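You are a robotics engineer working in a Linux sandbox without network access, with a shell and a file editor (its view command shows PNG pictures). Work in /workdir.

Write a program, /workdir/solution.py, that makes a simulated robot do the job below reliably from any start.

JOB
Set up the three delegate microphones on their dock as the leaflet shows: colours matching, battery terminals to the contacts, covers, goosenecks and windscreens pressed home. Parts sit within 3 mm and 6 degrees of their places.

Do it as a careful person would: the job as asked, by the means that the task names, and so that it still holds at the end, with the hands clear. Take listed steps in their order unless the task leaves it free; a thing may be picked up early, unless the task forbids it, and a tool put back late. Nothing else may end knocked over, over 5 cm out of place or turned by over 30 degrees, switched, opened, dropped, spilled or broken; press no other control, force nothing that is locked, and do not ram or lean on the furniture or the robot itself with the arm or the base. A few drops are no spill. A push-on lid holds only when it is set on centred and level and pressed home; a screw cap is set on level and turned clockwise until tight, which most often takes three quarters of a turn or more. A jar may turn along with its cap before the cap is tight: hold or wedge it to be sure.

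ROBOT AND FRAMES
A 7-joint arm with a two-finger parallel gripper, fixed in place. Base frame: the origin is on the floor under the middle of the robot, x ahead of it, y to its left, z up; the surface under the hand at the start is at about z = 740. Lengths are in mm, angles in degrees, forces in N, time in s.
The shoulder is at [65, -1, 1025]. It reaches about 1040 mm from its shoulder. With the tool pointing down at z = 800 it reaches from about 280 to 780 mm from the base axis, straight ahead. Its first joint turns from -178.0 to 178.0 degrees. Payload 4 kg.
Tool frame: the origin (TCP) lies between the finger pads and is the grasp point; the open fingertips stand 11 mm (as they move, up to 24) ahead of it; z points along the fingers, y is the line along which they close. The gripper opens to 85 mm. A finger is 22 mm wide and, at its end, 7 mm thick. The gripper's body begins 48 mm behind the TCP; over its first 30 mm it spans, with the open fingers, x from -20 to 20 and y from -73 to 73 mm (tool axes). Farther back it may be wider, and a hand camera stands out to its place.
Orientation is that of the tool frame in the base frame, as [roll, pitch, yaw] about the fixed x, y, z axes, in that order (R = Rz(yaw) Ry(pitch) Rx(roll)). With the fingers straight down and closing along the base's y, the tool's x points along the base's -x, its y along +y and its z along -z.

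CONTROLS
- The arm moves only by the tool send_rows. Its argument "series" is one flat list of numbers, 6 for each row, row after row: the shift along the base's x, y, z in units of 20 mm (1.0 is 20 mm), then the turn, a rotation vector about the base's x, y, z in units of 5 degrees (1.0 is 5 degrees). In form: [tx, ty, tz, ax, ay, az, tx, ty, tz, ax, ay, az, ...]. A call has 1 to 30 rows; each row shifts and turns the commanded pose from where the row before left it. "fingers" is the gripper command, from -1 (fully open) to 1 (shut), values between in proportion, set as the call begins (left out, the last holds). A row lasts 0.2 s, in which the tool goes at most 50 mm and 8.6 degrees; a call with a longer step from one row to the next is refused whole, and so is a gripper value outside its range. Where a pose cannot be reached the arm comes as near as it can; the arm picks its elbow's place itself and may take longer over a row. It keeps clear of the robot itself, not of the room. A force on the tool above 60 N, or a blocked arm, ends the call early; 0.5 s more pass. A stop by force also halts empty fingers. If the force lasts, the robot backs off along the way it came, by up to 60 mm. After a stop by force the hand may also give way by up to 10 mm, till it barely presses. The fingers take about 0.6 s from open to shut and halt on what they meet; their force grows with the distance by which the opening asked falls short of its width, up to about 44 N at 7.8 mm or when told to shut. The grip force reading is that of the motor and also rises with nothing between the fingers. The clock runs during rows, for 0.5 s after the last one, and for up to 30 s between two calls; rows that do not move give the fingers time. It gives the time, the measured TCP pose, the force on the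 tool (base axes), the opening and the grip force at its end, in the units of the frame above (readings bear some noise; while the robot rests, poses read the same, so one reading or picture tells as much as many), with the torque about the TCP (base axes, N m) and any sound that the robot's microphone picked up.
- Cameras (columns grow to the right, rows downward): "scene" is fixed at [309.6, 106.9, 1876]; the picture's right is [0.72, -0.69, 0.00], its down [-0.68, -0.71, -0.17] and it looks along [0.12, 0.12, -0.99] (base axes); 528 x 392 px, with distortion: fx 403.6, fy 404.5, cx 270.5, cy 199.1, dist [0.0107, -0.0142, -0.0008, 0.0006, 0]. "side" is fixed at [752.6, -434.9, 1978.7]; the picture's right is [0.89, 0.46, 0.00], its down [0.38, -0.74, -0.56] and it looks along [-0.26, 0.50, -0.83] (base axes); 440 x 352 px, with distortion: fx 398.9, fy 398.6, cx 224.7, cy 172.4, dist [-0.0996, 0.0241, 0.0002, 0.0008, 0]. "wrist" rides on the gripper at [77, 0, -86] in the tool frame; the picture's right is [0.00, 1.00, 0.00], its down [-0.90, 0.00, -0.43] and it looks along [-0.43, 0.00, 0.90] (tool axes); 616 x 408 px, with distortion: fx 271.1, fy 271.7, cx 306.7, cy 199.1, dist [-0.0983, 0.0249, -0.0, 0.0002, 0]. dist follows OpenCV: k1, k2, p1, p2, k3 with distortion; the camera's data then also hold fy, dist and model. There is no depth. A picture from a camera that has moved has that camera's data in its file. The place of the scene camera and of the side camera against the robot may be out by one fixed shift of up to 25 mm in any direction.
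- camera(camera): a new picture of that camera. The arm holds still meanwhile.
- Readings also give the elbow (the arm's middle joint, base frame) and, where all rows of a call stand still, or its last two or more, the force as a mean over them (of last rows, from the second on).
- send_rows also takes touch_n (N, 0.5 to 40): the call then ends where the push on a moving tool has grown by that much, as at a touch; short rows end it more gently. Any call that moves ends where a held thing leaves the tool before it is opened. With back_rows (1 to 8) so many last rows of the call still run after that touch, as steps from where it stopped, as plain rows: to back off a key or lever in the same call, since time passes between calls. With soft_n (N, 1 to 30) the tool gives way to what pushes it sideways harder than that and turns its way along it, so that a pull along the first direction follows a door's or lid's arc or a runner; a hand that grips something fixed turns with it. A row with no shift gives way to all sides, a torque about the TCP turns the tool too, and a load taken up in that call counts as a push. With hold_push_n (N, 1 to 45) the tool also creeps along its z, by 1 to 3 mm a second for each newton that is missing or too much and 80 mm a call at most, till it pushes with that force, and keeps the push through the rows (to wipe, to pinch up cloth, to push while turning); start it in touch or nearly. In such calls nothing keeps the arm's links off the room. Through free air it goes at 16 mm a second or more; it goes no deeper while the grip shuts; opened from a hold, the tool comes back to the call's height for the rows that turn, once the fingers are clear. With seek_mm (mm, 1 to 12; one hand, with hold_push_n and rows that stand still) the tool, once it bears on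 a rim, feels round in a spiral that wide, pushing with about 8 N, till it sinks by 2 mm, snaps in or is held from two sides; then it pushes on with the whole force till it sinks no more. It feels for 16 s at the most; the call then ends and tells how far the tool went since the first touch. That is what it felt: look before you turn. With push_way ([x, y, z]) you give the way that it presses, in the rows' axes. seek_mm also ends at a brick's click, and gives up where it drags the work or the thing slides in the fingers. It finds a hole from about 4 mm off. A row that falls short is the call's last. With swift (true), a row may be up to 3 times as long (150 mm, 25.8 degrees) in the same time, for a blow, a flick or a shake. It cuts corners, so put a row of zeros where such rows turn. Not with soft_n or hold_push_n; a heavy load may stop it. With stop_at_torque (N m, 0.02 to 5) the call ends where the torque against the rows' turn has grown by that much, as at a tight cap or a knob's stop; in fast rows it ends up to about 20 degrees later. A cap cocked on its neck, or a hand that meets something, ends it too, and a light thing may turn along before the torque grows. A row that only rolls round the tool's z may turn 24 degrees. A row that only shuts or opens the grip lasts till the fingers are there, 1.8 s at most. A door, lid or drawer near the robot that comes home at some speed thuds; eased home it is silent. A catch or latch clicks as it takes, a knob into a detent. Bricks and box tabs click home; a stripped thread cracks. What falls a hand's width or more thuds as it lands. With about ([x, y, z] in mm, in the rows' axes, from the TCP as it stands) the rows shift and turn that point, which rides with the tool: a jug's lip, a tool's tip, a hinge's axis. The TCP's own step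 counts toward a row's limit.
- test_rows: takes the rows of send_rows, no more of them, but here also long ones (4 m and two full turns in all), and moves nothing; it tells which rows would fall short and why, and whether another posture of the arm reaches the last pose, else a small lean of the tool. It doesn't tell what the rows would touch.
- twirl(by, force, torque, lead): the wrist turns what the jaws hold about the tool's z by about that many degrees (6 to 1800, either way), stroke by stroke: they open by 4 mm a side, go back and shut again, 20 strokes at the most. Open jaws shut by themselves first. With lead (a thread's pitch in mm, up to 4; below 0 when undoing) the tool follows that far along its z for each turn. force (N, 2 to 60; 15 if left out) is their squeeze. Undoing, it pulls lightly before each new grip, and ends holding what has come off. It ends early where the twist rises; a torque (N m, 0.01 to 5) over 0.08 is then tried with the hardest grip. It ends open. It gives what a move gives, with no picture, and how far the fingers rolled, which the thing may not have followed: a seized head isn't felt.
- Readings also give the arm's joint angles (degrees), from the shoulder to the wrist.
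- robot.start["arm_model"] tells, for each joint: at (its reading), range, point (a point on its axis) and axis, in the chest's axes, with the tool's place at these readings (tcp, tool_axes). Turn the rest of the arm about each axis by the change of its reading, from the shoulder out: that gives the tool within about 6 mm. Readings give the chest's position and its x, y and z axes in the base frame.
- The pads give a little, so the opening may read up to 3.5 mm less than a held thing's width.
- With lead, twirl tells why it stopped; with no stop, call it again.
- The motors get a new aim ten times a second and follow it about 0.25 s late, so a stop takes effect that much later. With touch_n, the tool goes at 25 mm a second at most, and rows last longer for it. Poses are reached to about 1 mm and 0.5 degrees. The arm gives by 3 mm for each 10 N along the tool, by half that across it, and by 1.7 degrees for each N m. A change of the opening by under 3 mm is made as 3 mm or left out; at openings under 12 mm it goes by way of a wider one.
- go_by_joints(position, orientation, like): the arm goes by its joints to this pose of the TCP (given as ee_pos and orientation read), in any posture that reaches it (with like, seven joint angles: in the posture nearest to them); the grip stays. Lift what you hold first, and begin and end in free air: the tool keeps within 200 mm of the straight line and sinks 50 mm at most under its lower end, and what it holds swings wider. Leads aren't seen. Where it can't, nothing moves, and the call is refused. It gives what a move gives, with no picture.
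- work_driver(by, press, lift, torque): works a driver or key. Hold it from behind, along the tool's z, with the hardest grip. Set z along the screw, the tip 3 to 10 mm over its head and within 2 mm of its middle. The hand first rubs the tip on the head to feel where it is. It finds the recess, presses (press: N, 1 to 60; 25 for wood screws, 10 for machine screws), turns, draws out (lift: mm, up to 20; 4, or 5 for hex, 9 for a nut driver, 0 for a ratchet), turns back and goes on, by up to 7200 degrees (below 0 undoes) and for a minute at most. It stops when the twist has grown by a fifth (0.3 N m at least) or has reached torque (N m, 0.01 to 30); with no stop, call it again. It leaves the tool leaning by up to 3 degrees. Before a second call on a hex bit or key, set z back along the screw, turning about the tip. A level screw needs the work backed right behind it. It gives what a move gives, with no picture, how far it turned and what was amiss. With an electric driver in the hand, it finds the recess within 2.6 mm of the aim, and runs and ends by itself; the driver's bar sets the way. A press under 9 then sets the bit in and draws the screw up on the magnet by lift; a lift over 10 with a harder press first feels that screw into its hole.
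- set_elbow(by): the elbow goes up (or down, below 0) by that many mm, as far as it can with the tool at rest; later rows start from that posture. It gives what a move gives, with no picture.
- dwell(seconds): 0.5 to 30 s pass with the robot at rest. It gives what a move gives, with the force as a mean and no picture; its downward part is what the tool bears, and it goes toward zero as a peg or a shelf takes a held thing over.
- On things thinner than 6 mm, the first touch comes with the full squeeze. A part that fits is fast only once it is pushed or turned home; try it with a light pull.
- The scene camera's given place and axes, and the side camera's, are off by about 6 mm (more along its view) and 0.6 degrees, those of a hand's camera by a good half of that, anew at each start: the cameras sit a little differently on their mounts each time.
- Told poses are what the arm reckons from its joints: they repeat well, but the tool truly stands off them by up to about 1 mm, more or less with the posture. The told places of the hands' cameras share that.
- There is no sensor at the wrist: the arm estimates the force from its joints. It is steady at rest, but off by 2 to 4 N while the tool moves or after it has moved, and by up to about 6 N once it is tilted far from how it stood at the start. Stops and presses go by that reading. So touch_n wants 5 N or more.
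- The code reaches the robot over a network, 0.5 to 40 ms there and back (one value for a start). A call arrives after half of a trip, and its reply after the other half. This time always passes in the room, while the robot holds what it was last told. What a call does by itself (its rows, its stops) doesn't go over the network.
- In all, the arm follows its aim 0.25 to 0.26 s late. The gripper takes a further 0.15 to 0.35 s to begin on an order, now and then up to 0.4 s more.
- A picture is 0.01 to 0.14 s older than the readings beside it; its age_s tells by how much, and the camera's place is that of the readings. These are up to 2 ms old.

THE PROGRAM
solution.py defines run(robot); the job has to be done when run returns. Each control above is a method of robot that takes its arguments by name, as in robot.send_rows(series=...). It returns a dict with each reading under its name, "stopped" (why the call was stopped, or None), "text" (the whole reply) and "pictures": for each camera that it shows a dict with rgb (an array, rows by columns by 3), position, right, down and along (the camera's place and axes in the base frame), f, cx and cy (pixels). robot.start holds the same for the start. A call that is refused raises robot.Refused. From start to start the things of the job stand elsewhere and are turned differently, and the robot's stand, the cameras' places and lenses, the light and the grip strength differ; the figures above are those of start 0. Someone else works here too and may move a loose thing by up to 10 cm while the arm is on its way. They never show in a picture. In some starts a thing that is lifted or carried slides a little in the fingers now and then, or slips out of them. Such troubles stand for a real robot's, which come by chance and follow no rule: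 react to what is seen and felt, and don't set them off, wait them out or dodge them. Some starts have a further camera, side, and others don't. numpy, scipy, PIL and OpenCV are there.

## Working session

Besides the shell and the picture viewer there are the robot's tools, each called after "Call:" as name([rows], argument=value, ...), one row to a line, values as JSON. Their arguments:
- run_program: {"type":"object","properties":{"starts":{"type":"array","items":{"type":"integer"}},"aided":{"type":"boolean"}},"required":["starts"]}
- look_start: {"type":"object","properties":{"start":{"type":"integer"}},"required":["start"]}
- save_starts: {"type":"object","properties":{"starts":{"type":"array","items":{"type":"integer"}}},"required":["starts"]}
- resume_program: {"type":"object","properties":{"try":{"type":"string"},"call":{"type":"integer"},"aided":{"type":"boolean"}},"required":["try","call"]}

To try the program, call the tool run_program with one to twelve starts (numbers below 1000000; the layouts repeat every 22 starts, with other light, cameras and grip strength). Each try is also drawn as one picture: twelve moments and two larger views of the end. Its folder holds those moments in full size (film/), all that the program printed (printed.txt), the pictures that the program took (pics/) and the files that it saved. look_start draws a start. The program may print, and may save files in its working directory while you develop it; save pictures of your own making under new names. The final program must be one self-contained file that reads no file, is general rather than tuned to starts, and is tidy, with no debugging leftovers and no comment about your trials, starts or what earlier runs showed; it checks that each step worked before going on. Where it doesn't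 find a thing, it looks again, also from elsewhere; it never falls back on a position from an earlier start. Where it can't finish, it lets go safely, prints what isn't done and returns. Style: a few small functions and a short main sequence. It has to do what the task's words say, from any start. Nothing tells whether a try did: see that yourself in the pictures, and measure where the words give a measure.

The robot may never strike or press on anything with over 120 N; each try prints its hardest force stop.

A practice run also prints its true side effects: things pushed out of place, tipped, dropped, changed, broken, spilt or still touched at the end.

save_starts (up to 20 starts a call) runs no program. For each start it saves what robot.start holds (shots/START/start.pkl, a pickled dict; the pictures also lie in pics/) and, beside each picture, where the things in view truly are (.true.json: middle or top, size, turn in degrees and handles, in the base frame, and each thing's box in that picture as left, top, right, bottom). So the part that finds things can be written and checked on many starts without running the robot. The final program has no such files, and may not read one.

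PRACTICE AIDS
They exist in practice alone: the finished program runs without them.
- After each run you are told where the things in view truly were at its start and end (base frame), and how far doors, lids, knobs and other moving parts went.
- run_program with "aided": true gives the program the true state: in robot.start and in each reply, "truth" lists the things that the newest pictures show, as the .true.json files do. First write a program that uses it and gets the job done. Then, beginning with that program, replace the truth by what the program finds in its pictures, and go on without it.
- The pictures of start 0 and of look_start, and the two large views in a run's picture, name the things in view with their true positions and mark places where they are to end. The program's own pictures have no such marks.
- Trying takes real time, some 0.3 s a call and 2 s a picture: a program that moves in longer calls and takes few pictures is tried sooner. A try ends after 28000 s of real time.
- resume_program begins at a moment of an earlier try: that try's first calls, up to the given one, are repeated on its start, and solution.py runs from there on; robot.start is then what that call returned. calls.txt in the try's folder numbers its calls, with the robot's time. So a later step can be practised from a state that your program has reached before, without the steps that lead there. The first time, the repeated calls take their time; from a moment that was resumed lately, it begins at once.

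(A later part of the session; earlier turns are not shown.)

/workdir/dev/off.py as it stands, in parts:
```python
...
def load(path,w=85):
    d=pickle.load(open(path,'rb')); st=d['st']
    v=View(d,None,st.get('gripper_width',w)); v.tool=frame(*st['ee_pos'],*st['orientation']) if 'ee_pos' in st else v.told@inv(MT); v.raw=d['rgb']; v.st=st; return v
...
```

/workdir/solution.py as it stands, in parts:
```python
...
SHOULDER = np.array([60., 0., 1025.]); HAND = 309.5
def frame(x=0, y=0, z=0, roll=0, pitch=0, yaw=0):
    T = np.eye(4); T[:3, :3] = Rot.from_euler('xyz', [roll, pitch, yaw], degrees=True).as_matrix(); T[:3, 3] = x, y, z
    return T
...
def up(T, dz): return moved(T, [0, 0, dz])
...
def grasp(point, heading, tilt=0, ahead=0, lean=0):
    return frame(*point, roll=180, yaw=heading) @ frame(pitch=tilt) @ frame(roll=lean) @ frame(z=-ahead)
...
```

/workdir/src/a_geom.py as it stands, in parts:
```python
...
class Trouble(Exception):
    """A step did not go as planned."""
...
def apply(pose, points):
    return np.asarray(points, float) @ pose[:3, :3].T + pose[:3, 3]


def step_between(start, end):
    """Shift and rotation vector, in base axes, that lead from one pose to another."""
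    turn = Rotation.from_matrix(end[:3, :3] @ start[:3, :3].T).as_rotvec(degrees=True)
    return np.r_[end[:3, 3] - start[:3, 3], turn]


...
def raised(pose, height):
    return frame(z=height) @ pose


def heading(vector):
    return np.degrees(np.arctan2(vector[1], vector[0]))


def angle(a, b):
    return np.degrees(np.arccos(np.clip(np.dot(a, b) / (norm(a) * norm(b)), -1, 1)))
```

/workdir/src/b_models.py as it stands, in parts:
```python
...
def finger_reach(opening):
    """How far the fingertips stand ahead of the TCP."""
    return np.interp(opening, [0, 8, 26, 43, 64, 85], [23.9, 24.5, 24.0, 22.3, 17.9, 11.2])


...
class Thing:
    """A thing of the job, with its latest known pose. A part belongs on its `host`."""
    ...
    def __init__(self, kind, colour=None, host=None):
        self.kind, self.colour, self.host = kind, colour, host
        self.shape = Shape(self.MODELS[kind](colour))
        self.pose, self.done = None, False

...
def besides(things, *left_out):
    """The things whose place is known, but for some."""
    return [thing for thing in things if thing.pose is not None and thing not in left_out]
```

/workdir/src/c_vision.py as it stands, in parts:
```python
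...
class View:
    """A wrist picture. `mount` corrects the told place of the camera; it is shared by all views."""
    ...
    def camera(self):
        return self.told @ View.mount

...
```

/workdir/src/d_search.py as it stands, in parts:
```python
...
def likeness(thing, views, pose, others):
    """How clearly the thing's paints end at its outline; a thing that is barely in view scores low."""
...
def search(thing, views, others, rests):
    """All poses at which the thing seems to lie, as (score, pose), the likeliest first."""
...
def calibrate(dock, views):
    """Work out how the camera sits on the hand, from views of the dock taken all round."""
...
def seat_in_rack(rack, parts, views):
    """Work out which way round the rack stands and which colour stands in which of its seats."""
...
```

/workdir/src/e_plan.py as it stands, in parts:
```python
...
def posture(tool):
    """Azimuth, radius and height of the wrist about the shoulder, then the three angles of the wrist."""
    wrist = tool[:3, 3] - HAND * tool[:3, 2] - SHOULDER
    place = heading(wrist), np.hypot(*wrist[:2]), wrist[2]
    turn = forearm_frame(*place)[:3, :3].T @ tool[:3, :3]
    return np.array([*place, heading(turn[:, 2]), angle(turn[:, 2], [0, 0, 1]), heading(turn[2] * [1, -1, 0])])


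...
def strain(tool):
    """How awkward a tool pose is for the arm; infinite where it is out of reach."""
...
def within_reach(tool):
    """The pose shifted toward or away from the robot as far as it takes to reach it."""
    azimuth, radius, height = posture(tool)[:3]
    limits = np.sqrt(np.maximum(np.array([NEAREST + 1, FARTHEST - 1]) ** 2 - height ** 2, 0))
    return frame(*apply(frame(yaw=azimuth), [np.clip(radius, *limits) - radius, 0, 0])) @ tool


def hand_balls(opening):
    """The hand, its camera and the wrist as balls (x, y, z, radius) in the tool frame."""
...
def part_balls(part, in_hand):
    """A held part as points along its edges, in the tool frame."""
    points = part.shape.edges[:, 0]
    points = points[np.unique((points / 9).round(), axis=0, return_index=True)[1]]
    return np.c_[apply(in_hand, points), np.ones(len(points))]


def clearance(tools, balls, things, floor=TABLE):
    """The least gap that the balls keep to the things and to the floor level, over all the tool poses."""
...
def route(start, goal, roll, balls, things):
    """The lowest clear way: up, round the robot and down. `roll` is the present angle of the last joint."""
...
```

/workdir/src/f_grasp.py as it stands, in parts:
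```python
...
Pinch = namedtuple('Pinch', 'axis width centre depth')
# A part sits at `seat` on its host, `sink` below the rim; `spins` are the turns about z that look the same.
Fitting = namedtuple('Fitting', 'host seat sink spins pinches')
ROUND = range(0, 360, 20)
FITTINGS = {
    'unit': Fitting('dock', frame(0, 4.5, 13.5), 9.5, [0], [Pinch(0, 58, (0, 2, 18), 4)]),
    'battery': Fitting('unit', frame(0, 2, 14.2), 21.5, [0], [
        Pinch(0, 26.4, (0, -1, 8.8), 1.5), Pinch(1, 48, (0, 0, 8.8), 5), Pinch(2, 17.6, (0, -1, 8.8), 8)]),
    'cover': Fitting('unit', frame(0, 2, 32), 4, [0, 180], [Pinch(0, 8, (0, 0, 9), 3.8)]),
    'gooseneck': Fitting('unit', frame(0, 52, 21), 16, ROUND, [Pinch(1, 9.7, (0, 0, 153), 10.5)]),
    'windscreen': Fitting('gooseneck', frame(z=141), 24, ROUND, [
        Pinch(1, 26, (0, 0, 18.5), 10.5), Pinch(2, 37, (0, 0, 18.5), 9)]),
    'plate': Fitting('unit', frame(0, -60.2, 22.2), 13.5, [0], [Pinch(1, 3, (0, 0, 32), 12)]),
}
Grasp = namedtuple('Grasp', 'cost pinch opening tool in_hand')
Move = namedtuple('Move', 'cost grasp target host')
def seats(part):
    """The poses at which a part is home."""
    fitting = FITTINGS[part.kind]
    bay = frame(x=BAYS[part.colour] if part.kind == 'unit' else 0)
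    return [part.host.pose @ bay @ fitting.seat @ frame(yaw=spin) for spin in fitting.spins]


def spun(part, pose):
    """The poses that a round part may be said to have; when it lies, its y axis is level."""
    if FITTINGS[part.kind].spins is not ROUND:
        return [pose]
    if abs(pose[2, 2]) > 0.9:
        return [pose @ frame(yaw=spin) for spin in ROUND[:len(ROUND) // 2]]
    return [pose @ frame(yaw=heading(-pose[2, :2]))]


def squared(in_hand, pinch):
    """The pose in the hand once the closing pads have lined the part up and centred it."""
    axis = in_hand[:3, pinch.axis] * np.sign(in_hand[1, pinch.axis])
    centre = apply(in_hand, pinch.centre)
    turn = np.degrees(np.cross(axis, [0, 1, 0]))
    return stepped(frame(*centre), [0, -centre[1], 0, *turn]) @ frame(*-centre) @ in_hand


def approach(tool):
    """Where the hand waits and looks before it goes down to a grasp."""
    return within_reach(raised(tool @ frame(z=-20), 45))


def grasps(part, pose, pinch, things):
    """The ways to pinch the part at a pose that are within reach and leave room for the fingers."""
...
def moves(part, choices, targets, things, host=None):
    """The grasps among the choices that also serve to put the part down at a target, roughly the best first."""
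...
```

View /workdir/v/a.png

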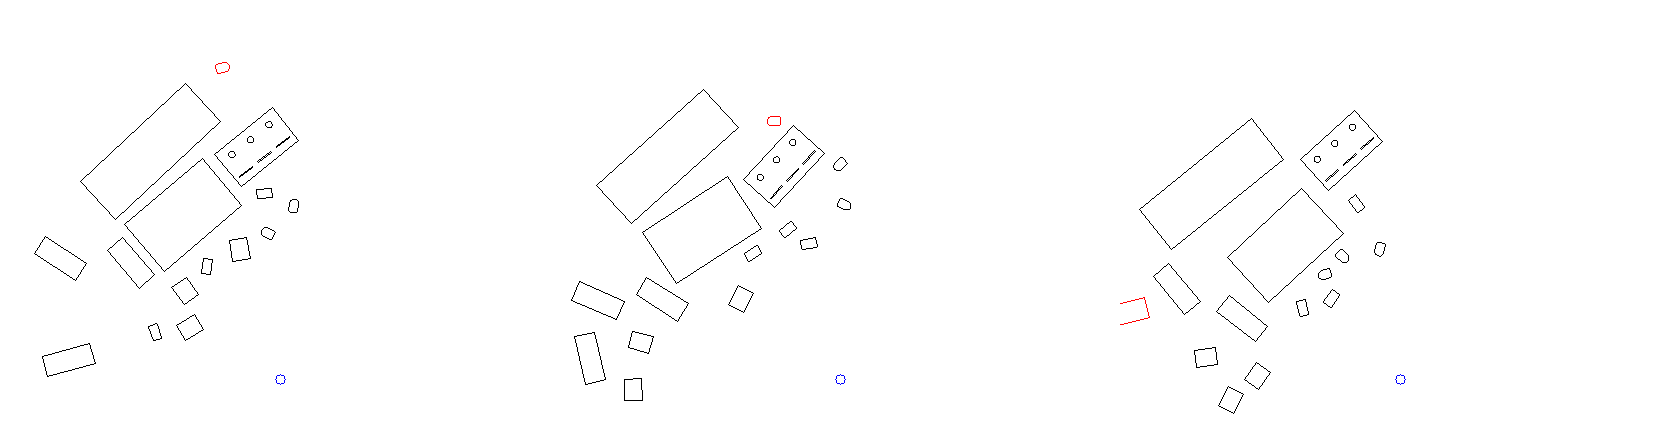

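```bash
cd /workdir; python - <<'E'
p='src/f_grasp.py'; s=open(p).read()
s=s.replace('''# A part sits at `seat` on its host, `sink` below the rim; `spins` are the turns about z that look the same.
Fitting = namedtuple('Fitting', 'host seat sink spins pinches')''','''# A part sits at `seat` on its host, `sink` below the rim, and is past the rim once it is within `entered` of there.
# `spins` are the turns about z that look the same, `rests` the (roll, pitch) at which it can lie.
Fitting = namedtuple('Fitting', 'host seat sink entered snaps spins rests pinches')''')
i=s.index('FITTINGS = {'); j=s.index('Grasp = namedtuple')
s=s[:i]+'''FITTINGS = {
    'unit': Fitting('dock', frame(0, 4.5, 13.5), 9.5, 3, False, [0], [(0, 0)], [Pinch(0, 58, (0, 2, 18), 4)]),
    'battery': Fitting('unit', frame(0, 2, 14.2), 21.5, 13.5, False, [0], [(0, 0)], [
        Pinch(0, 26.4, (0, -1, 8.8), 1.5), Pinch(1, 48, (0, 0, 8.8), 5), Pinch(2, 17.6, (0, -1, 8.8), 8)]),
    'cover': Fitting('unit', frame(0, 2, 32), 4, 2.5, True, [0, 180], [(0, 0)], [Pinch(0, 8, (0, 0, 9), 3.8)]),
    'gooseneck': Fitting('unit', frame(0, 52, 21), 16, 8, True, ROUND, [(0, 90)], [Pinch(1, 9.7, (0, 0, 153), 10.5)]),
    'windscreen': Fitting('gooseneck', frame(z=141), 24, 14, True, ROUND, [(0, 90)], [
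        Pinch(1, 26, (0, 0, 18.5), 10.5), Pinch(2, 37, (0, 0, 18.5), 9)]),
    'plate': Fitting('unit', frame(0, -60.2, 22.2), 13.5, 3, False, [0], [(90, 0)], [Pinch(1, 3, (0, 0, 32), 12)]),
}
'''+s[j:]
s=s.replace('''def spun(part, pose):''','''def resting(thing, roll=0, pitch=0, level=TABLE):
    """The pose of a thing that lies on a level surface, with its centre over the origin."""
    pose = frame(roll=roll, pitch=pitch)
    x, y, _ = apply(pose, thing.shape.centre)
    return frame(-x, -y, level - apply(pose, thing.shape.corners)[:, 2].min()) @ pose


def spun(part, pose):''')
s+='''

def free_spots(part, things):
    """A few handy places with room for the part, within the area in which things were found lying."""
    area = ConvexHull([thing.found_at[:2] for thing in things]).equations
    ball, others, rated = np.array([[0, 0, TABLE + 10, norm(part.shape.half)]]), besides(things, part), []
    for spot in np.mgrid[-200:800:25, -800:800:25].reshape(2, -1).T:
        inside = -np.max(area[:, :2] @ spot + area[:, 2])
        if inside > 0 and (room := clearance([frame(*spot)], ball, others, -np.inf)) > 5:
            awkward = abs(norm(spot - SHOULDER[:2]) - 480) / 6
            rated.append((awkward - room + max(0, ball[0, 3] + 20 - inside), spot))
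    spots = []
    for _, spot in sorted(rated, key=lambda item: item[0]):
        if all(norm(spot - other) > 100 for other in spots):
            spots.append(spot)
    return spots[:3]


def stages(part, things):
    """Poses at which the part could be put down on the table."""
    return [frame(*spot, yaw=yaw) @ resting(part, *rest) for spot in free_spots(part, things)
            for yaw in range(0, 360, 30) for rest in FITTINGS[part.kind].rests]


def plan(part, things):
    """How to get the part to its seat or, if that is too awkward, to a place from which it is easier."""
    others, pinches = besides(things, part), FITTINGS[part.kind].pinches

    def direct(pose):
        choices = list(grasps(part, pose, pinches[0], others))
        return next(moves(part, choices, seats(part), others, part.host), Move(np.inf, None, None, None))

    best, seen = direct(part.pose), set()
    if best.cost > 8:
        choices = [grasp for pinch in pinches for grasp in grasps(part, part.pose, pinch, others)]
        for move in moves(part, choices, stages(part, things), others):
            if move.cost + 6 > best.cost:
                break
            if id(move.target) not in seen:
                seen.add(id(move.target))
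                move = move._replace(cost=move.cost + direct(move.target).cost + 2)
                best = min(best, move, key=lambda option: option.cost)
    if best.cost == np.inf:
        raise Trouble('no way to take it')
    return best
'''
open(p,'w').write(s)
p='src/b_models.py'; s=open(p).read()
s=s.replace("self.pose, self.done = None, False","self.pose, self.found_at, self.done = None, None, False")
open(p,'w').write(s)
E
cat > src/g_arm.py <<'E'


# ---------------------------------------------------------------- the arm

class Arm:
    """Moves along poses, grips, listens and looks. `held` is the part in the fingers, at the pose `in_hand`."""

    def __init__(self, robot):
        self.robot, self.state = robot, robot.start
        self.held, self.in_hand, self.snapped = None, None, False

    @property
    def pose(self):
        return frame(*self.state['ee_pos'], *self.state['orientation'])

    @property
    def opening(self):
        return self.state['gripper_width']

    def hold(self, part, in_hand):
        self.held, self.in_hand, part.pose = part, in_hand, self.pose @ in_hand

    def send(self, steps, **options):
        """Run rows of shifts and turns; False if they were stopped."""
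        series = np.array(steps) / [20, 20, 20, 5, 5, 5]
        self.state = self.robot.send_rows(series=series.ravel().tolist(), **options)
        self.snapped |= 'snap' in str(self.state.get('heard'))
        if self.held:
            self.hold(self.held, self.in_hand)
            if 'left the tool' in str(self.state['stopped']):
                self.held = None
                raise Trouble('it slipped out of the fingers')
        return not self.state['stopped']

    def follow(self, poses, stride=36, **options):
        """Move through the poses, in rows of a given length; False if something stopped the move."""
        steps = []
        for start, end in zip([self.pose] + poses, poses):
            step = step_between(start, end)
            count = int(max(norm(step[:3]) / stride, norm(step[3:]) / 7.5)) + 1
            steps += [step / count] * count
        return all(self.send(steps[first:first + 30], **options) for first in range(0, len(steps), 30))

    def rise(self, height):
        self.follow([within_reach(raised(self.pose, height))], stride=15)

    def travel(self, goal, things):
        """Go to a pose by a way that keeps the hand and its load clear of the things."""
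        balls = hand_balls(self.opening)
        if self.held:
            balls = np.r_[balls, part_balls(self.held, self.in_hand)]
        for _ in range(3):
            way = route(self.pose, goal, -self.state['joint angles'][6], balls, besides(things, self.held))
            if not self.follow(way):
                raise Trouble('the hand met something on its way')
            if abs(self.state['joint angles'][2]) > 25:
                self.state = self.robot.set_elbow(by=200)
            if norm(step_between(self.pose, goal)) < 3:
                return
        raise Trouble('a place is out of reach')

    def bring(self, pose):
        """Lower the held part to a pose, and again till it is there, for the joints stick a little."""
        tool = pose @ inv(self.in_hand)
        for _ in range(5):
            miss = step_between(self.held.pose, pose)
            if norm(miss[:2]) < 0.3 and abs(miss[2]) < 1.5 and norm(miss[3:]) < 0.7:
                return
            if norm(miss[3:]) < 0.7:
                tool = frame(*miss[:3]) @ self.pose
            self.follow([raised(tool, 6), raised(tool, 6), tool], stride=8)

    def feel_down(self, depth, force=8):
        """Go down gently; True if that ended in a touch."""
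        return not self.follow([raised(self.pose, -depth)], stride=1.5, touch_n=force)

    def press(self):
        """Push down harder and harder till a snap is heard, then ease off."""
        aim = self.pose[2, 3]
        for _ in range(14):
            if self.snapped or self.state['force'][2] > 49:
                break
            aim -= 1.8
            if not self.send([[0, 0, -0.9, 0, 0, 0]] * 2):
                aim = self.pose[2, 3]
                break
        self.send([[0, 0, max(0, self.pose[2, 3] - aim - 1) / 2, 0, 0, 0]] * 2)
        return self.snapped

    def grip(self, opening):
        self.send([np.zeros(6)], fingers=float(np.clip(1 - 2 * opening / 85, -1, 1)))

    def release(self, opening):
        self.held = None
        self.grip(opening)

    def look(self):
        return View(self.robot.camera(camera='wrist')['pictures']['wrist'], self.pose, self.opening)
E
cat > src/h_survey.py <<'E'


# ---------------------------------------------------------------- looking about

EYE, SIGHT = np.array([77, 0, -86]), np.array([-0.43, 0, 0.9])
FAIR_SCORE = {'leaflet': 0.15, 'windscreen': 0.5}


def sweep(arm, things, azimuths, side):
    """Pictures of the table from high up, with the camera to one side of the hand."""
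    if heading(arm.pose[:3, 3] - SHOULDER) > np.mean(azimuths):
        azimuths = azimuths[::-1]
    views = []
    for azimuth in azimuths:
        place = frame(*SHOULDER[:2], yaw=azimuth) @ frame(460, 0, 1130, roll=180, yaw=90 * side)
        arm.travel(place @ frame(pitch=15), things)
        views.append(arm.look())
    return views


def look_at(arm, point, stances, things, distance=330):
    """Pictures of a point, one for each (twist, tilt) of the hand."""
    views = []
    for twist, tilt in sorted(stances, reverse=bool(arm.state['joint angles'][6] > 0)):
        facing = frame(*point, roll=180, yaw=heading(point - SHOULDER) + twist) @ frame(pitch=tilt)
        for away in range(distance, 600, 30):
            tool = within_reach(facing @ frame(*-(EYE + away * SIGHT)))
            if clearance([tool], hand_balls(85), besides(things, arm.held)) > 30:
                break
        arm.travel(tool, things)
        views.append(arm.look())
    return views


def spot(thing, views, things):
    """Find a thing that lies on the table in its usual way; True if it shows clearly."""
    rest = FITTINGS[thing.kind].rests[0] if thing.host else ()
    for score, pose in search(thing, views, besides(things, thing), [resting(thing, *rest)])[:1]:
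        if score > FAIR_SCORE.get(thing.kind, 0.25):
            thing.pose = pose
    return thing.pose is not None


def survey(arm, things):
    """Find everything, with more pictures if need be, and calibrate the camera on the dock."""
    dock, rack = things[0], things[2]
    racked = [thing for thing in things if thing.kind in RACK_SEATS]
    arm.grip(85)
    arm.rise(max(0, 1130 - arm.pose[2, 3]))
    side, views = np.sign(arm.state['joint angles'][6] or 1), []
    for azimuths in (np.linspace(-55, 85, 6), np.linspace(-90, 120, 8), np.linspace(-75, 105, 7)):
        views += sweep(arm, things, azimuths, side)
        side = -side
        if dock.pose is None and spot(dock, views, things):
            close = look_at(arm, dock.centre + [0, 0, 60], [(110, 0), (0, 20), (-110, 0)], things, 280)
            views += close
            if calibrate(dock, close) < 0.6:
                View.mount, dock.pose = np.eye(4), None
        if dock.pose is not None:
            for thing in things:
                if thing.pose is None and thing not in racked and spot(thing, views, things) and thing is rack:
                    seat_in_rack(rack, racked, views)
        if len(besides(things)) == len(things):
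            for thing in things:
                thing.found_at = thing.centre
            return
    raise Trouble('not found: ' + ', '.join(str(thing) for thing in things if thing.pose is None))


def agreement(thing, views, pose, others):
    """A pose fitted near a guess, and how well it shows: (score, pose)."""
    pose, support = fit(thing, views, pose, FLAT, others)
    return support * (0.5 + likeness(thing, views, pose, others)), pose


def recognise(part, view, things):
    """Refine the pose of a part from a close picture; False if it isn't there any more."""
    guesses = [part.pose]
    if part.kind == 'windscreen' and abs(part.pose[2, 2]) < 0.5:
        guesses.append(frame(*part.centre, yaw=180) @ frame(*-part.centre) @ part.pose)
    score, pose = max((agreement(part, [view], guess, besides(things, part)) for guess in guesses), key=lambda r: r[0])
    if score > 0.5:
        part.pose = pose
    return score > 0.5


def relocate(arm, part, things):
    """Look for a part that is not where it was: round about that place, then all over the table."""
    last, part.pose = part.centre, None
    arm.rise(60)
    arm.grip(85)
    views = look_at(arm, np.r_[last[:2], TABLE], [(70, 0), (-70, 0)], things)
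    for side in (1, -1):
        if spot(part, views, things):
            return
        views += sweep(arm, things, np.linspace(-70, 100, 7), side)
    if not spot(part, views, things):
        raise Trouble('it is nowhere to be seen')
E
cat > src/i_job.py <<'E'


# ---------------------------------------------------------------- the job

def take(arm, part, things):
    """Plan a move, check the part's place from close by and pick it up; gives the move."""
    for _ in range(5):
        move, expected = plan(part, things), part.pose
        arm.grip(move.grasp.opening)
        arm.travel(approach(move.grasp.tool), things)
        if not recognise(part, arm.look(), things):
            relocate(arm, part, things)
        elif norm(step_between(expected, part.pose)) < 8:
            break
    else:
        raise Trouble('it does not show clearly')
    tool, width = part.pose @ inv(expected) @ move.grasp.tool, move.grasp.pinch.width
    arm.follow([approach(tool)])
    if not arm.follow([tool], stride=5, touch_n=10) and norm(step_between(arm.pose, tool)) > 3:
        raise Trouble('the fingers met something')
    own = move.grasp.tool @ move.grasp.in_hand
    in_hand = squared(inv(arm.pose) @ part.pose @ inv(expected) @ own, move.grasp.pinch)
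    arm.grip(width - 2.5 if part.kind == 'windscreen' else 0)
    if abs(arm.opening - width) > 4:
        raise Trouble('the fingers did not close on it')
    arm.hold(part, in_hand)
    arm.rise(25)
    return move


def sight(arm, part, things):
    """Fit the held part and its host in one picture, so that the camera's errors cancel."""
    view, host = arm.look(), part.host
    axes = arm.pose @ frame(*apply(arm.in_hand, FITTINGS[part.kind].pinches[0].centre))
    pose, support = fit(part, [view], part.pose, (1.5, 0.7, 0.7, 0.4, 1.5, 0.4), besides(things, part, host), axes)
    arm.hold(part, inv(arm.pose) @ pose)
    spread, axes = (2, 2, 0.7, 0.2, 0.2, 1), None
    if host.kind == 'gooseneck':
        spread, axes = (0.7, 0.7, 0.5, 0.7, 0.7, 0.1), host.pose
    host.pose, support = fit(host, [view], host.pose, spread, besides(things, host, host.host), axes, (5, 3, 2, 1.5, 1.5))


def insert(arm, part, move, things):
    """Carry the part to its seat and lower it in, trying a little to each side if it lands on the rim."""
    fitting, local = FITTINGS[part.kind], inv(part.host.pose) @ move.target
    arm.travel(raised(move.target, fitting.sink + 20) @ inv(arm.in_hand), things)
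    sight(arm, part, things)
    for offset in ((0, 0), (0, 0), (1.2, 0), (-1.2, 0), (0, 1.2), (0, -1.2)):
        arm.bring(raised(part.host.pose @ local, fitting.sink + 4))
        sight(arm, part, things)
        seat = part.host.pose @ local
        arm.bring(raised(seat @ frame(*offset), fitting.sink + 3))
        arm.snapped = False
        arm.feel_down(part.pose[2, 3] - seat[2, 3] + (3 if part.kind != 'windscreen' else -8))
        if part.pose[2, 3] - seat[2, 3] < fitting.entered:
            if not fitting.snaps or part.kind == 'windscreen' or arm.press():
                return seat
        arm.rise(seat[2, 3] + fitting.sink + 4 - part.pose[2, 3])
    raise Trouble('it does not go in')


def let_go(arm, part, move, pose):
    arm.release(move.grasp.pinch.width + (5 if part.kind == 'battery' else 10))
    part.pose = pose
    arm.follow([raised(arm.pose, 15), approach(arm.pose)], stride=15)


def press_from_above(arm, part, things):
    """Press on the top of a part with the shut fingers; gives how far it then stands over its seat."""
    top = apply(part.pose, [0, 0, 2 * part.shape.half[2]])
    arm.grip(0)
    tools = [frame(*top, roll=180, yaw=heading(top - SHOULDER) + twist) @ frame(z=-finger_reach(0))
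             for twist in range(-120, 121, 30)]
    tool = min(tools, key=lambda tool: strain(tool) + norm(step_between(arm.pose, tool)[3:]) / 200
               - clearance([tool], hand_balls(0), besides(things, part, part.host)) / 5)
    arm.travel(raised(tool, 30), things)
    arm.look()
    arm.feel_down(33)
    if FITTINGS[part.kind].snaps:
        arm.press()
    height = arm.pose[2, 3] - tool[2, 3]
    arm.rise(50)
    return height


def install(arm, part, things):
    for _ in range(4):
        try:
            move = take(arm, part, things)
            if move.host:
                let_go(arm, part, move, insert(arm, part, move, things))
                arm.look()
                if part.kind == 'windscreen':
                    press_from_above(arm, part, things)
                    arm.look()
                part.done = True
                return
            arm.travel(raised(move.target, 20) @ inv(arm.in_hand), things)
            arm.feel_down(20)
            let_go(arm, part, move, move.target)
        except Trouble as trouble:
            print(f'{part}: {trouble}')
            if arm.held:
                raise
            relocate(arm, part, things)
    raise Trouble('too many tries')


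def make_things():
    """The dock, the leaflet and the rack, then the parts in the order of the leaflet's steps."""
    things = {(kind, None): Thing(kind) for kind in ('dock', 'leaflet', 'rack')}
    for (kind, fitting), colour in itertools.product(FITTINGS.items(), COLOURS):
        things[kind, colour] = Thing(kind, colour, things[fitting.host, None if kind == 'unit' else colour])
    return list(things.values())


def run(robot):
    arm, things = Arm(robot), make_things()
    parts = [thing for thing in things if thing.host]
    try:
        survey(arm, things)
        for part in parts:
            install(arm, part, things)
    except (Trouble, robot.Refused) as trouble:
        print(f'Stopped: {trouble}')
    missing = [str(part) for part in parts if not part.done]
    print('Not done: ' + ', '.join(missing) if missing else 'All three microphones are set up.')
E
cat > dev/wrap.py <<'E'


# ======== development logging
import pickle, time, traceback
_log = open('log.txt', 'w'); _n = [0, 0]; _arm = []; _things = []
np.set_printoptions(suppress=True, linewidth=250, precision=2)
def six(T): return np.round(np.r_[T[:3, 3], Rotation.from_matrix(T[:3, :3]).as_euler('xyz', degrees=True)], 1).tolist()
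def log(*a): print(*a, file=_log, flush=True)
def _r(v, n=1): return np.round(np.array(v, float), n).tolist()
class Spy:
    def __init__(s, robot): s.robot = robot; s.start = robot.start; s.Refused = robot.Refused
    def __getattr__(s, name):
        def call(**kw):
            st = getattr(s.robot, name)(**kw); _n[0] += 1
            if name == 'camera':
                d = dict(st['pictures'][kw['camera']]); a = _arm[0]; d['st'] = {k: v for k, v in a.state.items() if k not in ('pictures', 'truth')}
                d['mount'] = View.mount; d['things'] = [(t.kind, t.colour, t.pose, t.done) for t in _things]; d['held'] = a.held and (a.held.kind, a.held.colour); d['truth'] = st.get('truth')
                d['rgb'] = cv2.imencode('.png', d['rgb'])[1]
                _n[1] += 1; pickle.dump(d, open(f'v{_n[1]:03d}.pkl', 'wb')); log(f'  #{_n[0]} LOOK v{_n[1]}')
            else:
                rows = np.reshape(kw.pop('series', []), (-1, 6))
                log(f'  #{_n[0]} {name[:4]} n{len(rows)} d{_r(rows.sum(0)[:3] * 20)} {kw} t{st["t"]} p{st["ee_pos"]}{st["orientation"]} F{st["force"]} w{st["gripper_width"]}/{st["finger_force"]} q{np.round(st["joint angles"]).astype(int).tolist()}', (st['stopped'] or '')[:90], st.get('heard', ''))
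            return st
        return call
def _wrap(name, before=None, after=None, owner=None):
    f = getattr(owner, name) if owner else globals()[name]
    def g(*a, **k):
        if before: before(*a, **k)
        r = f(*a, **k)
        if after: after(r, *a, **k)
        return r
    setattr(owner, name, g) if owner else globals().__setitem__(name, g)
_depth = [0]
_wrap('__init__', after=lambda r, a, robot: _arm.append(a), owner=Arm)
_wrap('make_things', after=lambda r: _things.extend(r))
def _insearch(d): _depth[0] += d
_wrap('search', lambda *a, **k: _insearch(1), lambda r, th, *a, **k: (_insearch(-1), log('  SEARCH', th, [(round(s, 2), six(p)) for s, p in r[:2]])))
_wrap('fit', after=lambda r, th, views, pose, *a, **k: _depth[0] or log('  FIT', th, 'sup %.2f' % r[1], 'moved', _r(step_between(pose, r[0])), 'to', six(r[0])))
_wrap('agreement', after=lambda r, th, *a: log('  AGREE %.2f' % r[0]))
_wrap('calibrate', after=lambda r, d, v: log('CALIB %.2f' % r, six(View.mount), six(d.pose)))
_wrap('plan', after=lambda m, p, t: log('PLAN', p, 'cost %.1f' % m.cost, 'direct' if m.host else 'STAGE', 'axis', m.grasp.pinch.axis, 'open', m.grasp.opening, 'tool', six(m.grasp.tool), '->', six(m.target @ inv(m.grasp.in_hand))))
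_wrap('bring', after=lambda r, a, pose: log('  BROUGHT miss', _r(step_between(a.held.pose, pose), 2)), owner=Arm)
def _felt(r, a, *x, **k):
    if a.held and a.held.host: log('  FELT', a.held, r, 'off seat', _r(a.held.pose[:3, 3] - seats(a.held)[0][:3, 3]))
_wrap('feel_down', after=_felt, owner=Arm)
_wrap('press', after=lambda r, a: log('  PRESSED', r), owner=Arm)
_wrap('install', before=lambda a, p, t: log('=====', p, 'call', _n[0], 'cpu %.0f' % time.process_time()))
_print = print
def print(*a, **k):
    _print(*a, **k)
    if 'file' not in k: log('!!!!', *a)
_run = run
def run(robot):
    try: _run(Spy(robot))
    except Exception: print(traceback.format_exc()[-1500:])
    pickle.dump([(t.kind, t.colour, t.pose, t.done) for t in _things], open('end.pkl', 'wb'))
E
cat > mk.sh <<'E'
#!/bin/bash
# mk.sh: final build; mk.sh dev [extra files]: with logging
cd /workdir; if [ "$1" = dev ]; then shift; cat src/*.py dev/wrap.py "$@" > solution.py; else cat src/*.py > solution.py; fi; python -c "import ast;ast.parse(open('solution.py').read())"; wc -l solution.py
E
chmod +x mk.sh; cat > dev/t7.py <<'E'
exec(open('dev/off.py').read())
def world(s):
    things=make_things(); T={(t.kind,t.colour):t for t in things}
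    for k,c,p in pickle.load(open(f'dev/inv{s}.pkl','rb')): T[k,c].pose=p; T[k,c].found_at=T[k,c].centre
    return T
if __name__=='__main__':
  for s in [int(a) for a in sys.argv[1:]] or range(22):
    T=world(s); things=list(T.values()); line=f'{s}:'; t0=time.time(); at=frame(520,0,1130,roll=180); worst=0
    def go(goal,balls,th):
        global at,worst
        w=route(at,goal,posture(at)[5],balls,th); at=goal; worst=max(worst,max(min(strain(p),99) for p in w))
    for k in FITTINGS:
        line+=' '+k[:2]
        for c in COLOURS:
            part=T[k,c]
            for i in range(3):
                try:
                    m=plan(part,things); tool=m.target@inv(m.grasp.in_hand); hb=hand_balls(m.grasp.opening)
                    go(approach(m.grasp.tool),hb,things); at=raised(m.grasp.tool,25)
                    go(raised(tool,FITTINGS[k].sink+20),np.r_[hb,part_balls(part,m.grasp.in_hand)],besides(things,part)); at=approach(tool)
                except Trouble as e: line+=f' <{e}>'; part.pose=seats(part)[0]; break
                part.pose=m.target
                if m.cost>5 or not m.host: line+=' %.0f'%m.cost+'[%.0f/%.0f]'%(angle(m.grasp.tool[:3,2],[0,0,-1]),angle(tool[:3,2],[0,0,-1]))+('' if m.host else 'STAGE')
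                if m.host: break
    print(line,'strain %.0f t%.0f'%(worst,time.time()-t0),flush=True)
E
export OMP_NUM_THREADS=1 OPENBLAS_NUM_THREADS=1; python dev/t7.py; ./mk.sh dev
```

```text
0: un ba co go wi 8[20/110] pl strain 3 t6
1: un ba co go wi pl strain 3 t4
2: un ba co go wi 6[45/45] pl strain 3 t6
3: un ba co go wi pl strain 1 t5
4: un ba co go wi pl strain 3 t4
5: un ba co go wi pl strain 2 t5
6: un ba co go wi pl strain 3 t4
7: un ba co go wi 7[0/90] pl strain 6 t6
8: un ba co go wi pl strain 2 t5
9: un ba co go wi 14[45/45]STAGE pl strain 2 t5
10: un ba co go wi pl strain 99 t6
11: un ba co go wi 6[10/80] 5[10/80] pl strain 2 t7
12: un ba co go wi pl strain 3 t7
13: un ba co go wi pl strain 2 t3
14: un 8[20/20]STAGE ba co go wi pl strain 2 t5
15: un ba co go wi pl strain 3 t5
16: un ba co go wi 9[10/10]STAGE pl strain 1 t6
17: un ba co go wi pl strain 3 t6
18: un ba co go wi 6[10/100] pl strain 2 t7
19: un ba co go wi 7[10/100] pl strain 99 t7
20: un ba co go wi pl strain 3 t5
21: un ba co go wi pl strain 3 t4
1142 solution.py
```

Call:
run_program(starts=[2], aided=true)

```text
start 2: the program ran to its end; ended at 749 s after 430 calls; force stops 0; side effects: none; picture: runs/011_start2/film.png
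truly, at the start (base frame, mm): charging dock middle [505.0, 51.0, 751.0], turned -90.0 degrees; delegate unit middle [539.0, 264.0, 758.0], turned 89.0 degrees; block battery middle [639.0, 95.0, 749.0], turned -16.0 degrees; name plate middle [473.0, -282.0, 778.0], turned -90.0 degrees; delegate unit middle [475.0, 487.0, 758.0], turned 22.0 degrees; block battery middle [377.0, -226.0, 749.0], turned 173.0 degrees; name plate middle [474.0, -146.0, 778.0], turned -90.0 degrees; delegate unit middle [542.0, 351.0, 758.0], turned -91.0 degrees; block battery middle [368.0, 221.0, 749.0], turned 136.0 degrees; name plate middle [473.0, -214.0, 778.0], turned -90.0 degrees; battery cover middle [370.0, 480.0, 747.0], turned -24.0 degrees; gooseneck middle [536.0, -215.0, 837.0], turned 0.0 degrees; foam windscreen middle [640.0, -393.0, 753.0], turned -61.0 degrees; battery cover middle [280.0, 189.0, 747.0], turned 30.0 degrees; gooseneck middle [536.0, -283.0, 837.0], turned 0.0 degrees; foam windscreen middle [291.0, 109.0, 753.0], turned 139.0 degrees
truly, at the end (base frame, mm): charging dock middle [505.0, 51.0, 751.0], turned -90.0 degrees; delegate unit middle [511.0, 147.0, 772.0], turned -90.0 degrees; block battery middle [512.0, 52.0, 776.0], turned -90.0 degrees; name plate middle [473.0, -282.0, 778.0], turned -90.0 degrees; delegate unit middle [511.0, 51.0, 772.0], turned -90.0 degrees; block battery middle [511.0, -44.0, 776.0], turned -89.0 degrees; name plate middle [474.0, -146.0, 778.0], turned -90.0 degrees; delegate unit middle [509.0, -44.0, 772.0], turned -90.0 degrees; block battery middle [514.0, 146.0, 776.0], turned -90.0 degrees; name plate middle [473.0, -214.0, 778.0], turned -90.0 degrees; battery cover middle [513.0, 147.0,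 793.0], turned -90.0 degrees; gooseneck middle [563.0, 146.0, 857.0], turned 40.0 degrees; foam windscreen middle [563.0, 146.0, 934.0], turned 146.0 degrees; battery cover middle [513.0, 51.0, 793.0], turned -90.0 degrees; gooseneck middle [563.0, 51.0, 857.0], turned 2.0 degrees; foam windscreen middle [561.0, 54.0, 950.0], turned 118.0 degrees
windscreen (red): the fingers did not close on it
windscreen (green): it slipped out of the fingers
Stopped: it is nowhere to be seen
Not done: windscreen (green), windscreen (blue), plate (red), plate (green), plate (blue)
```

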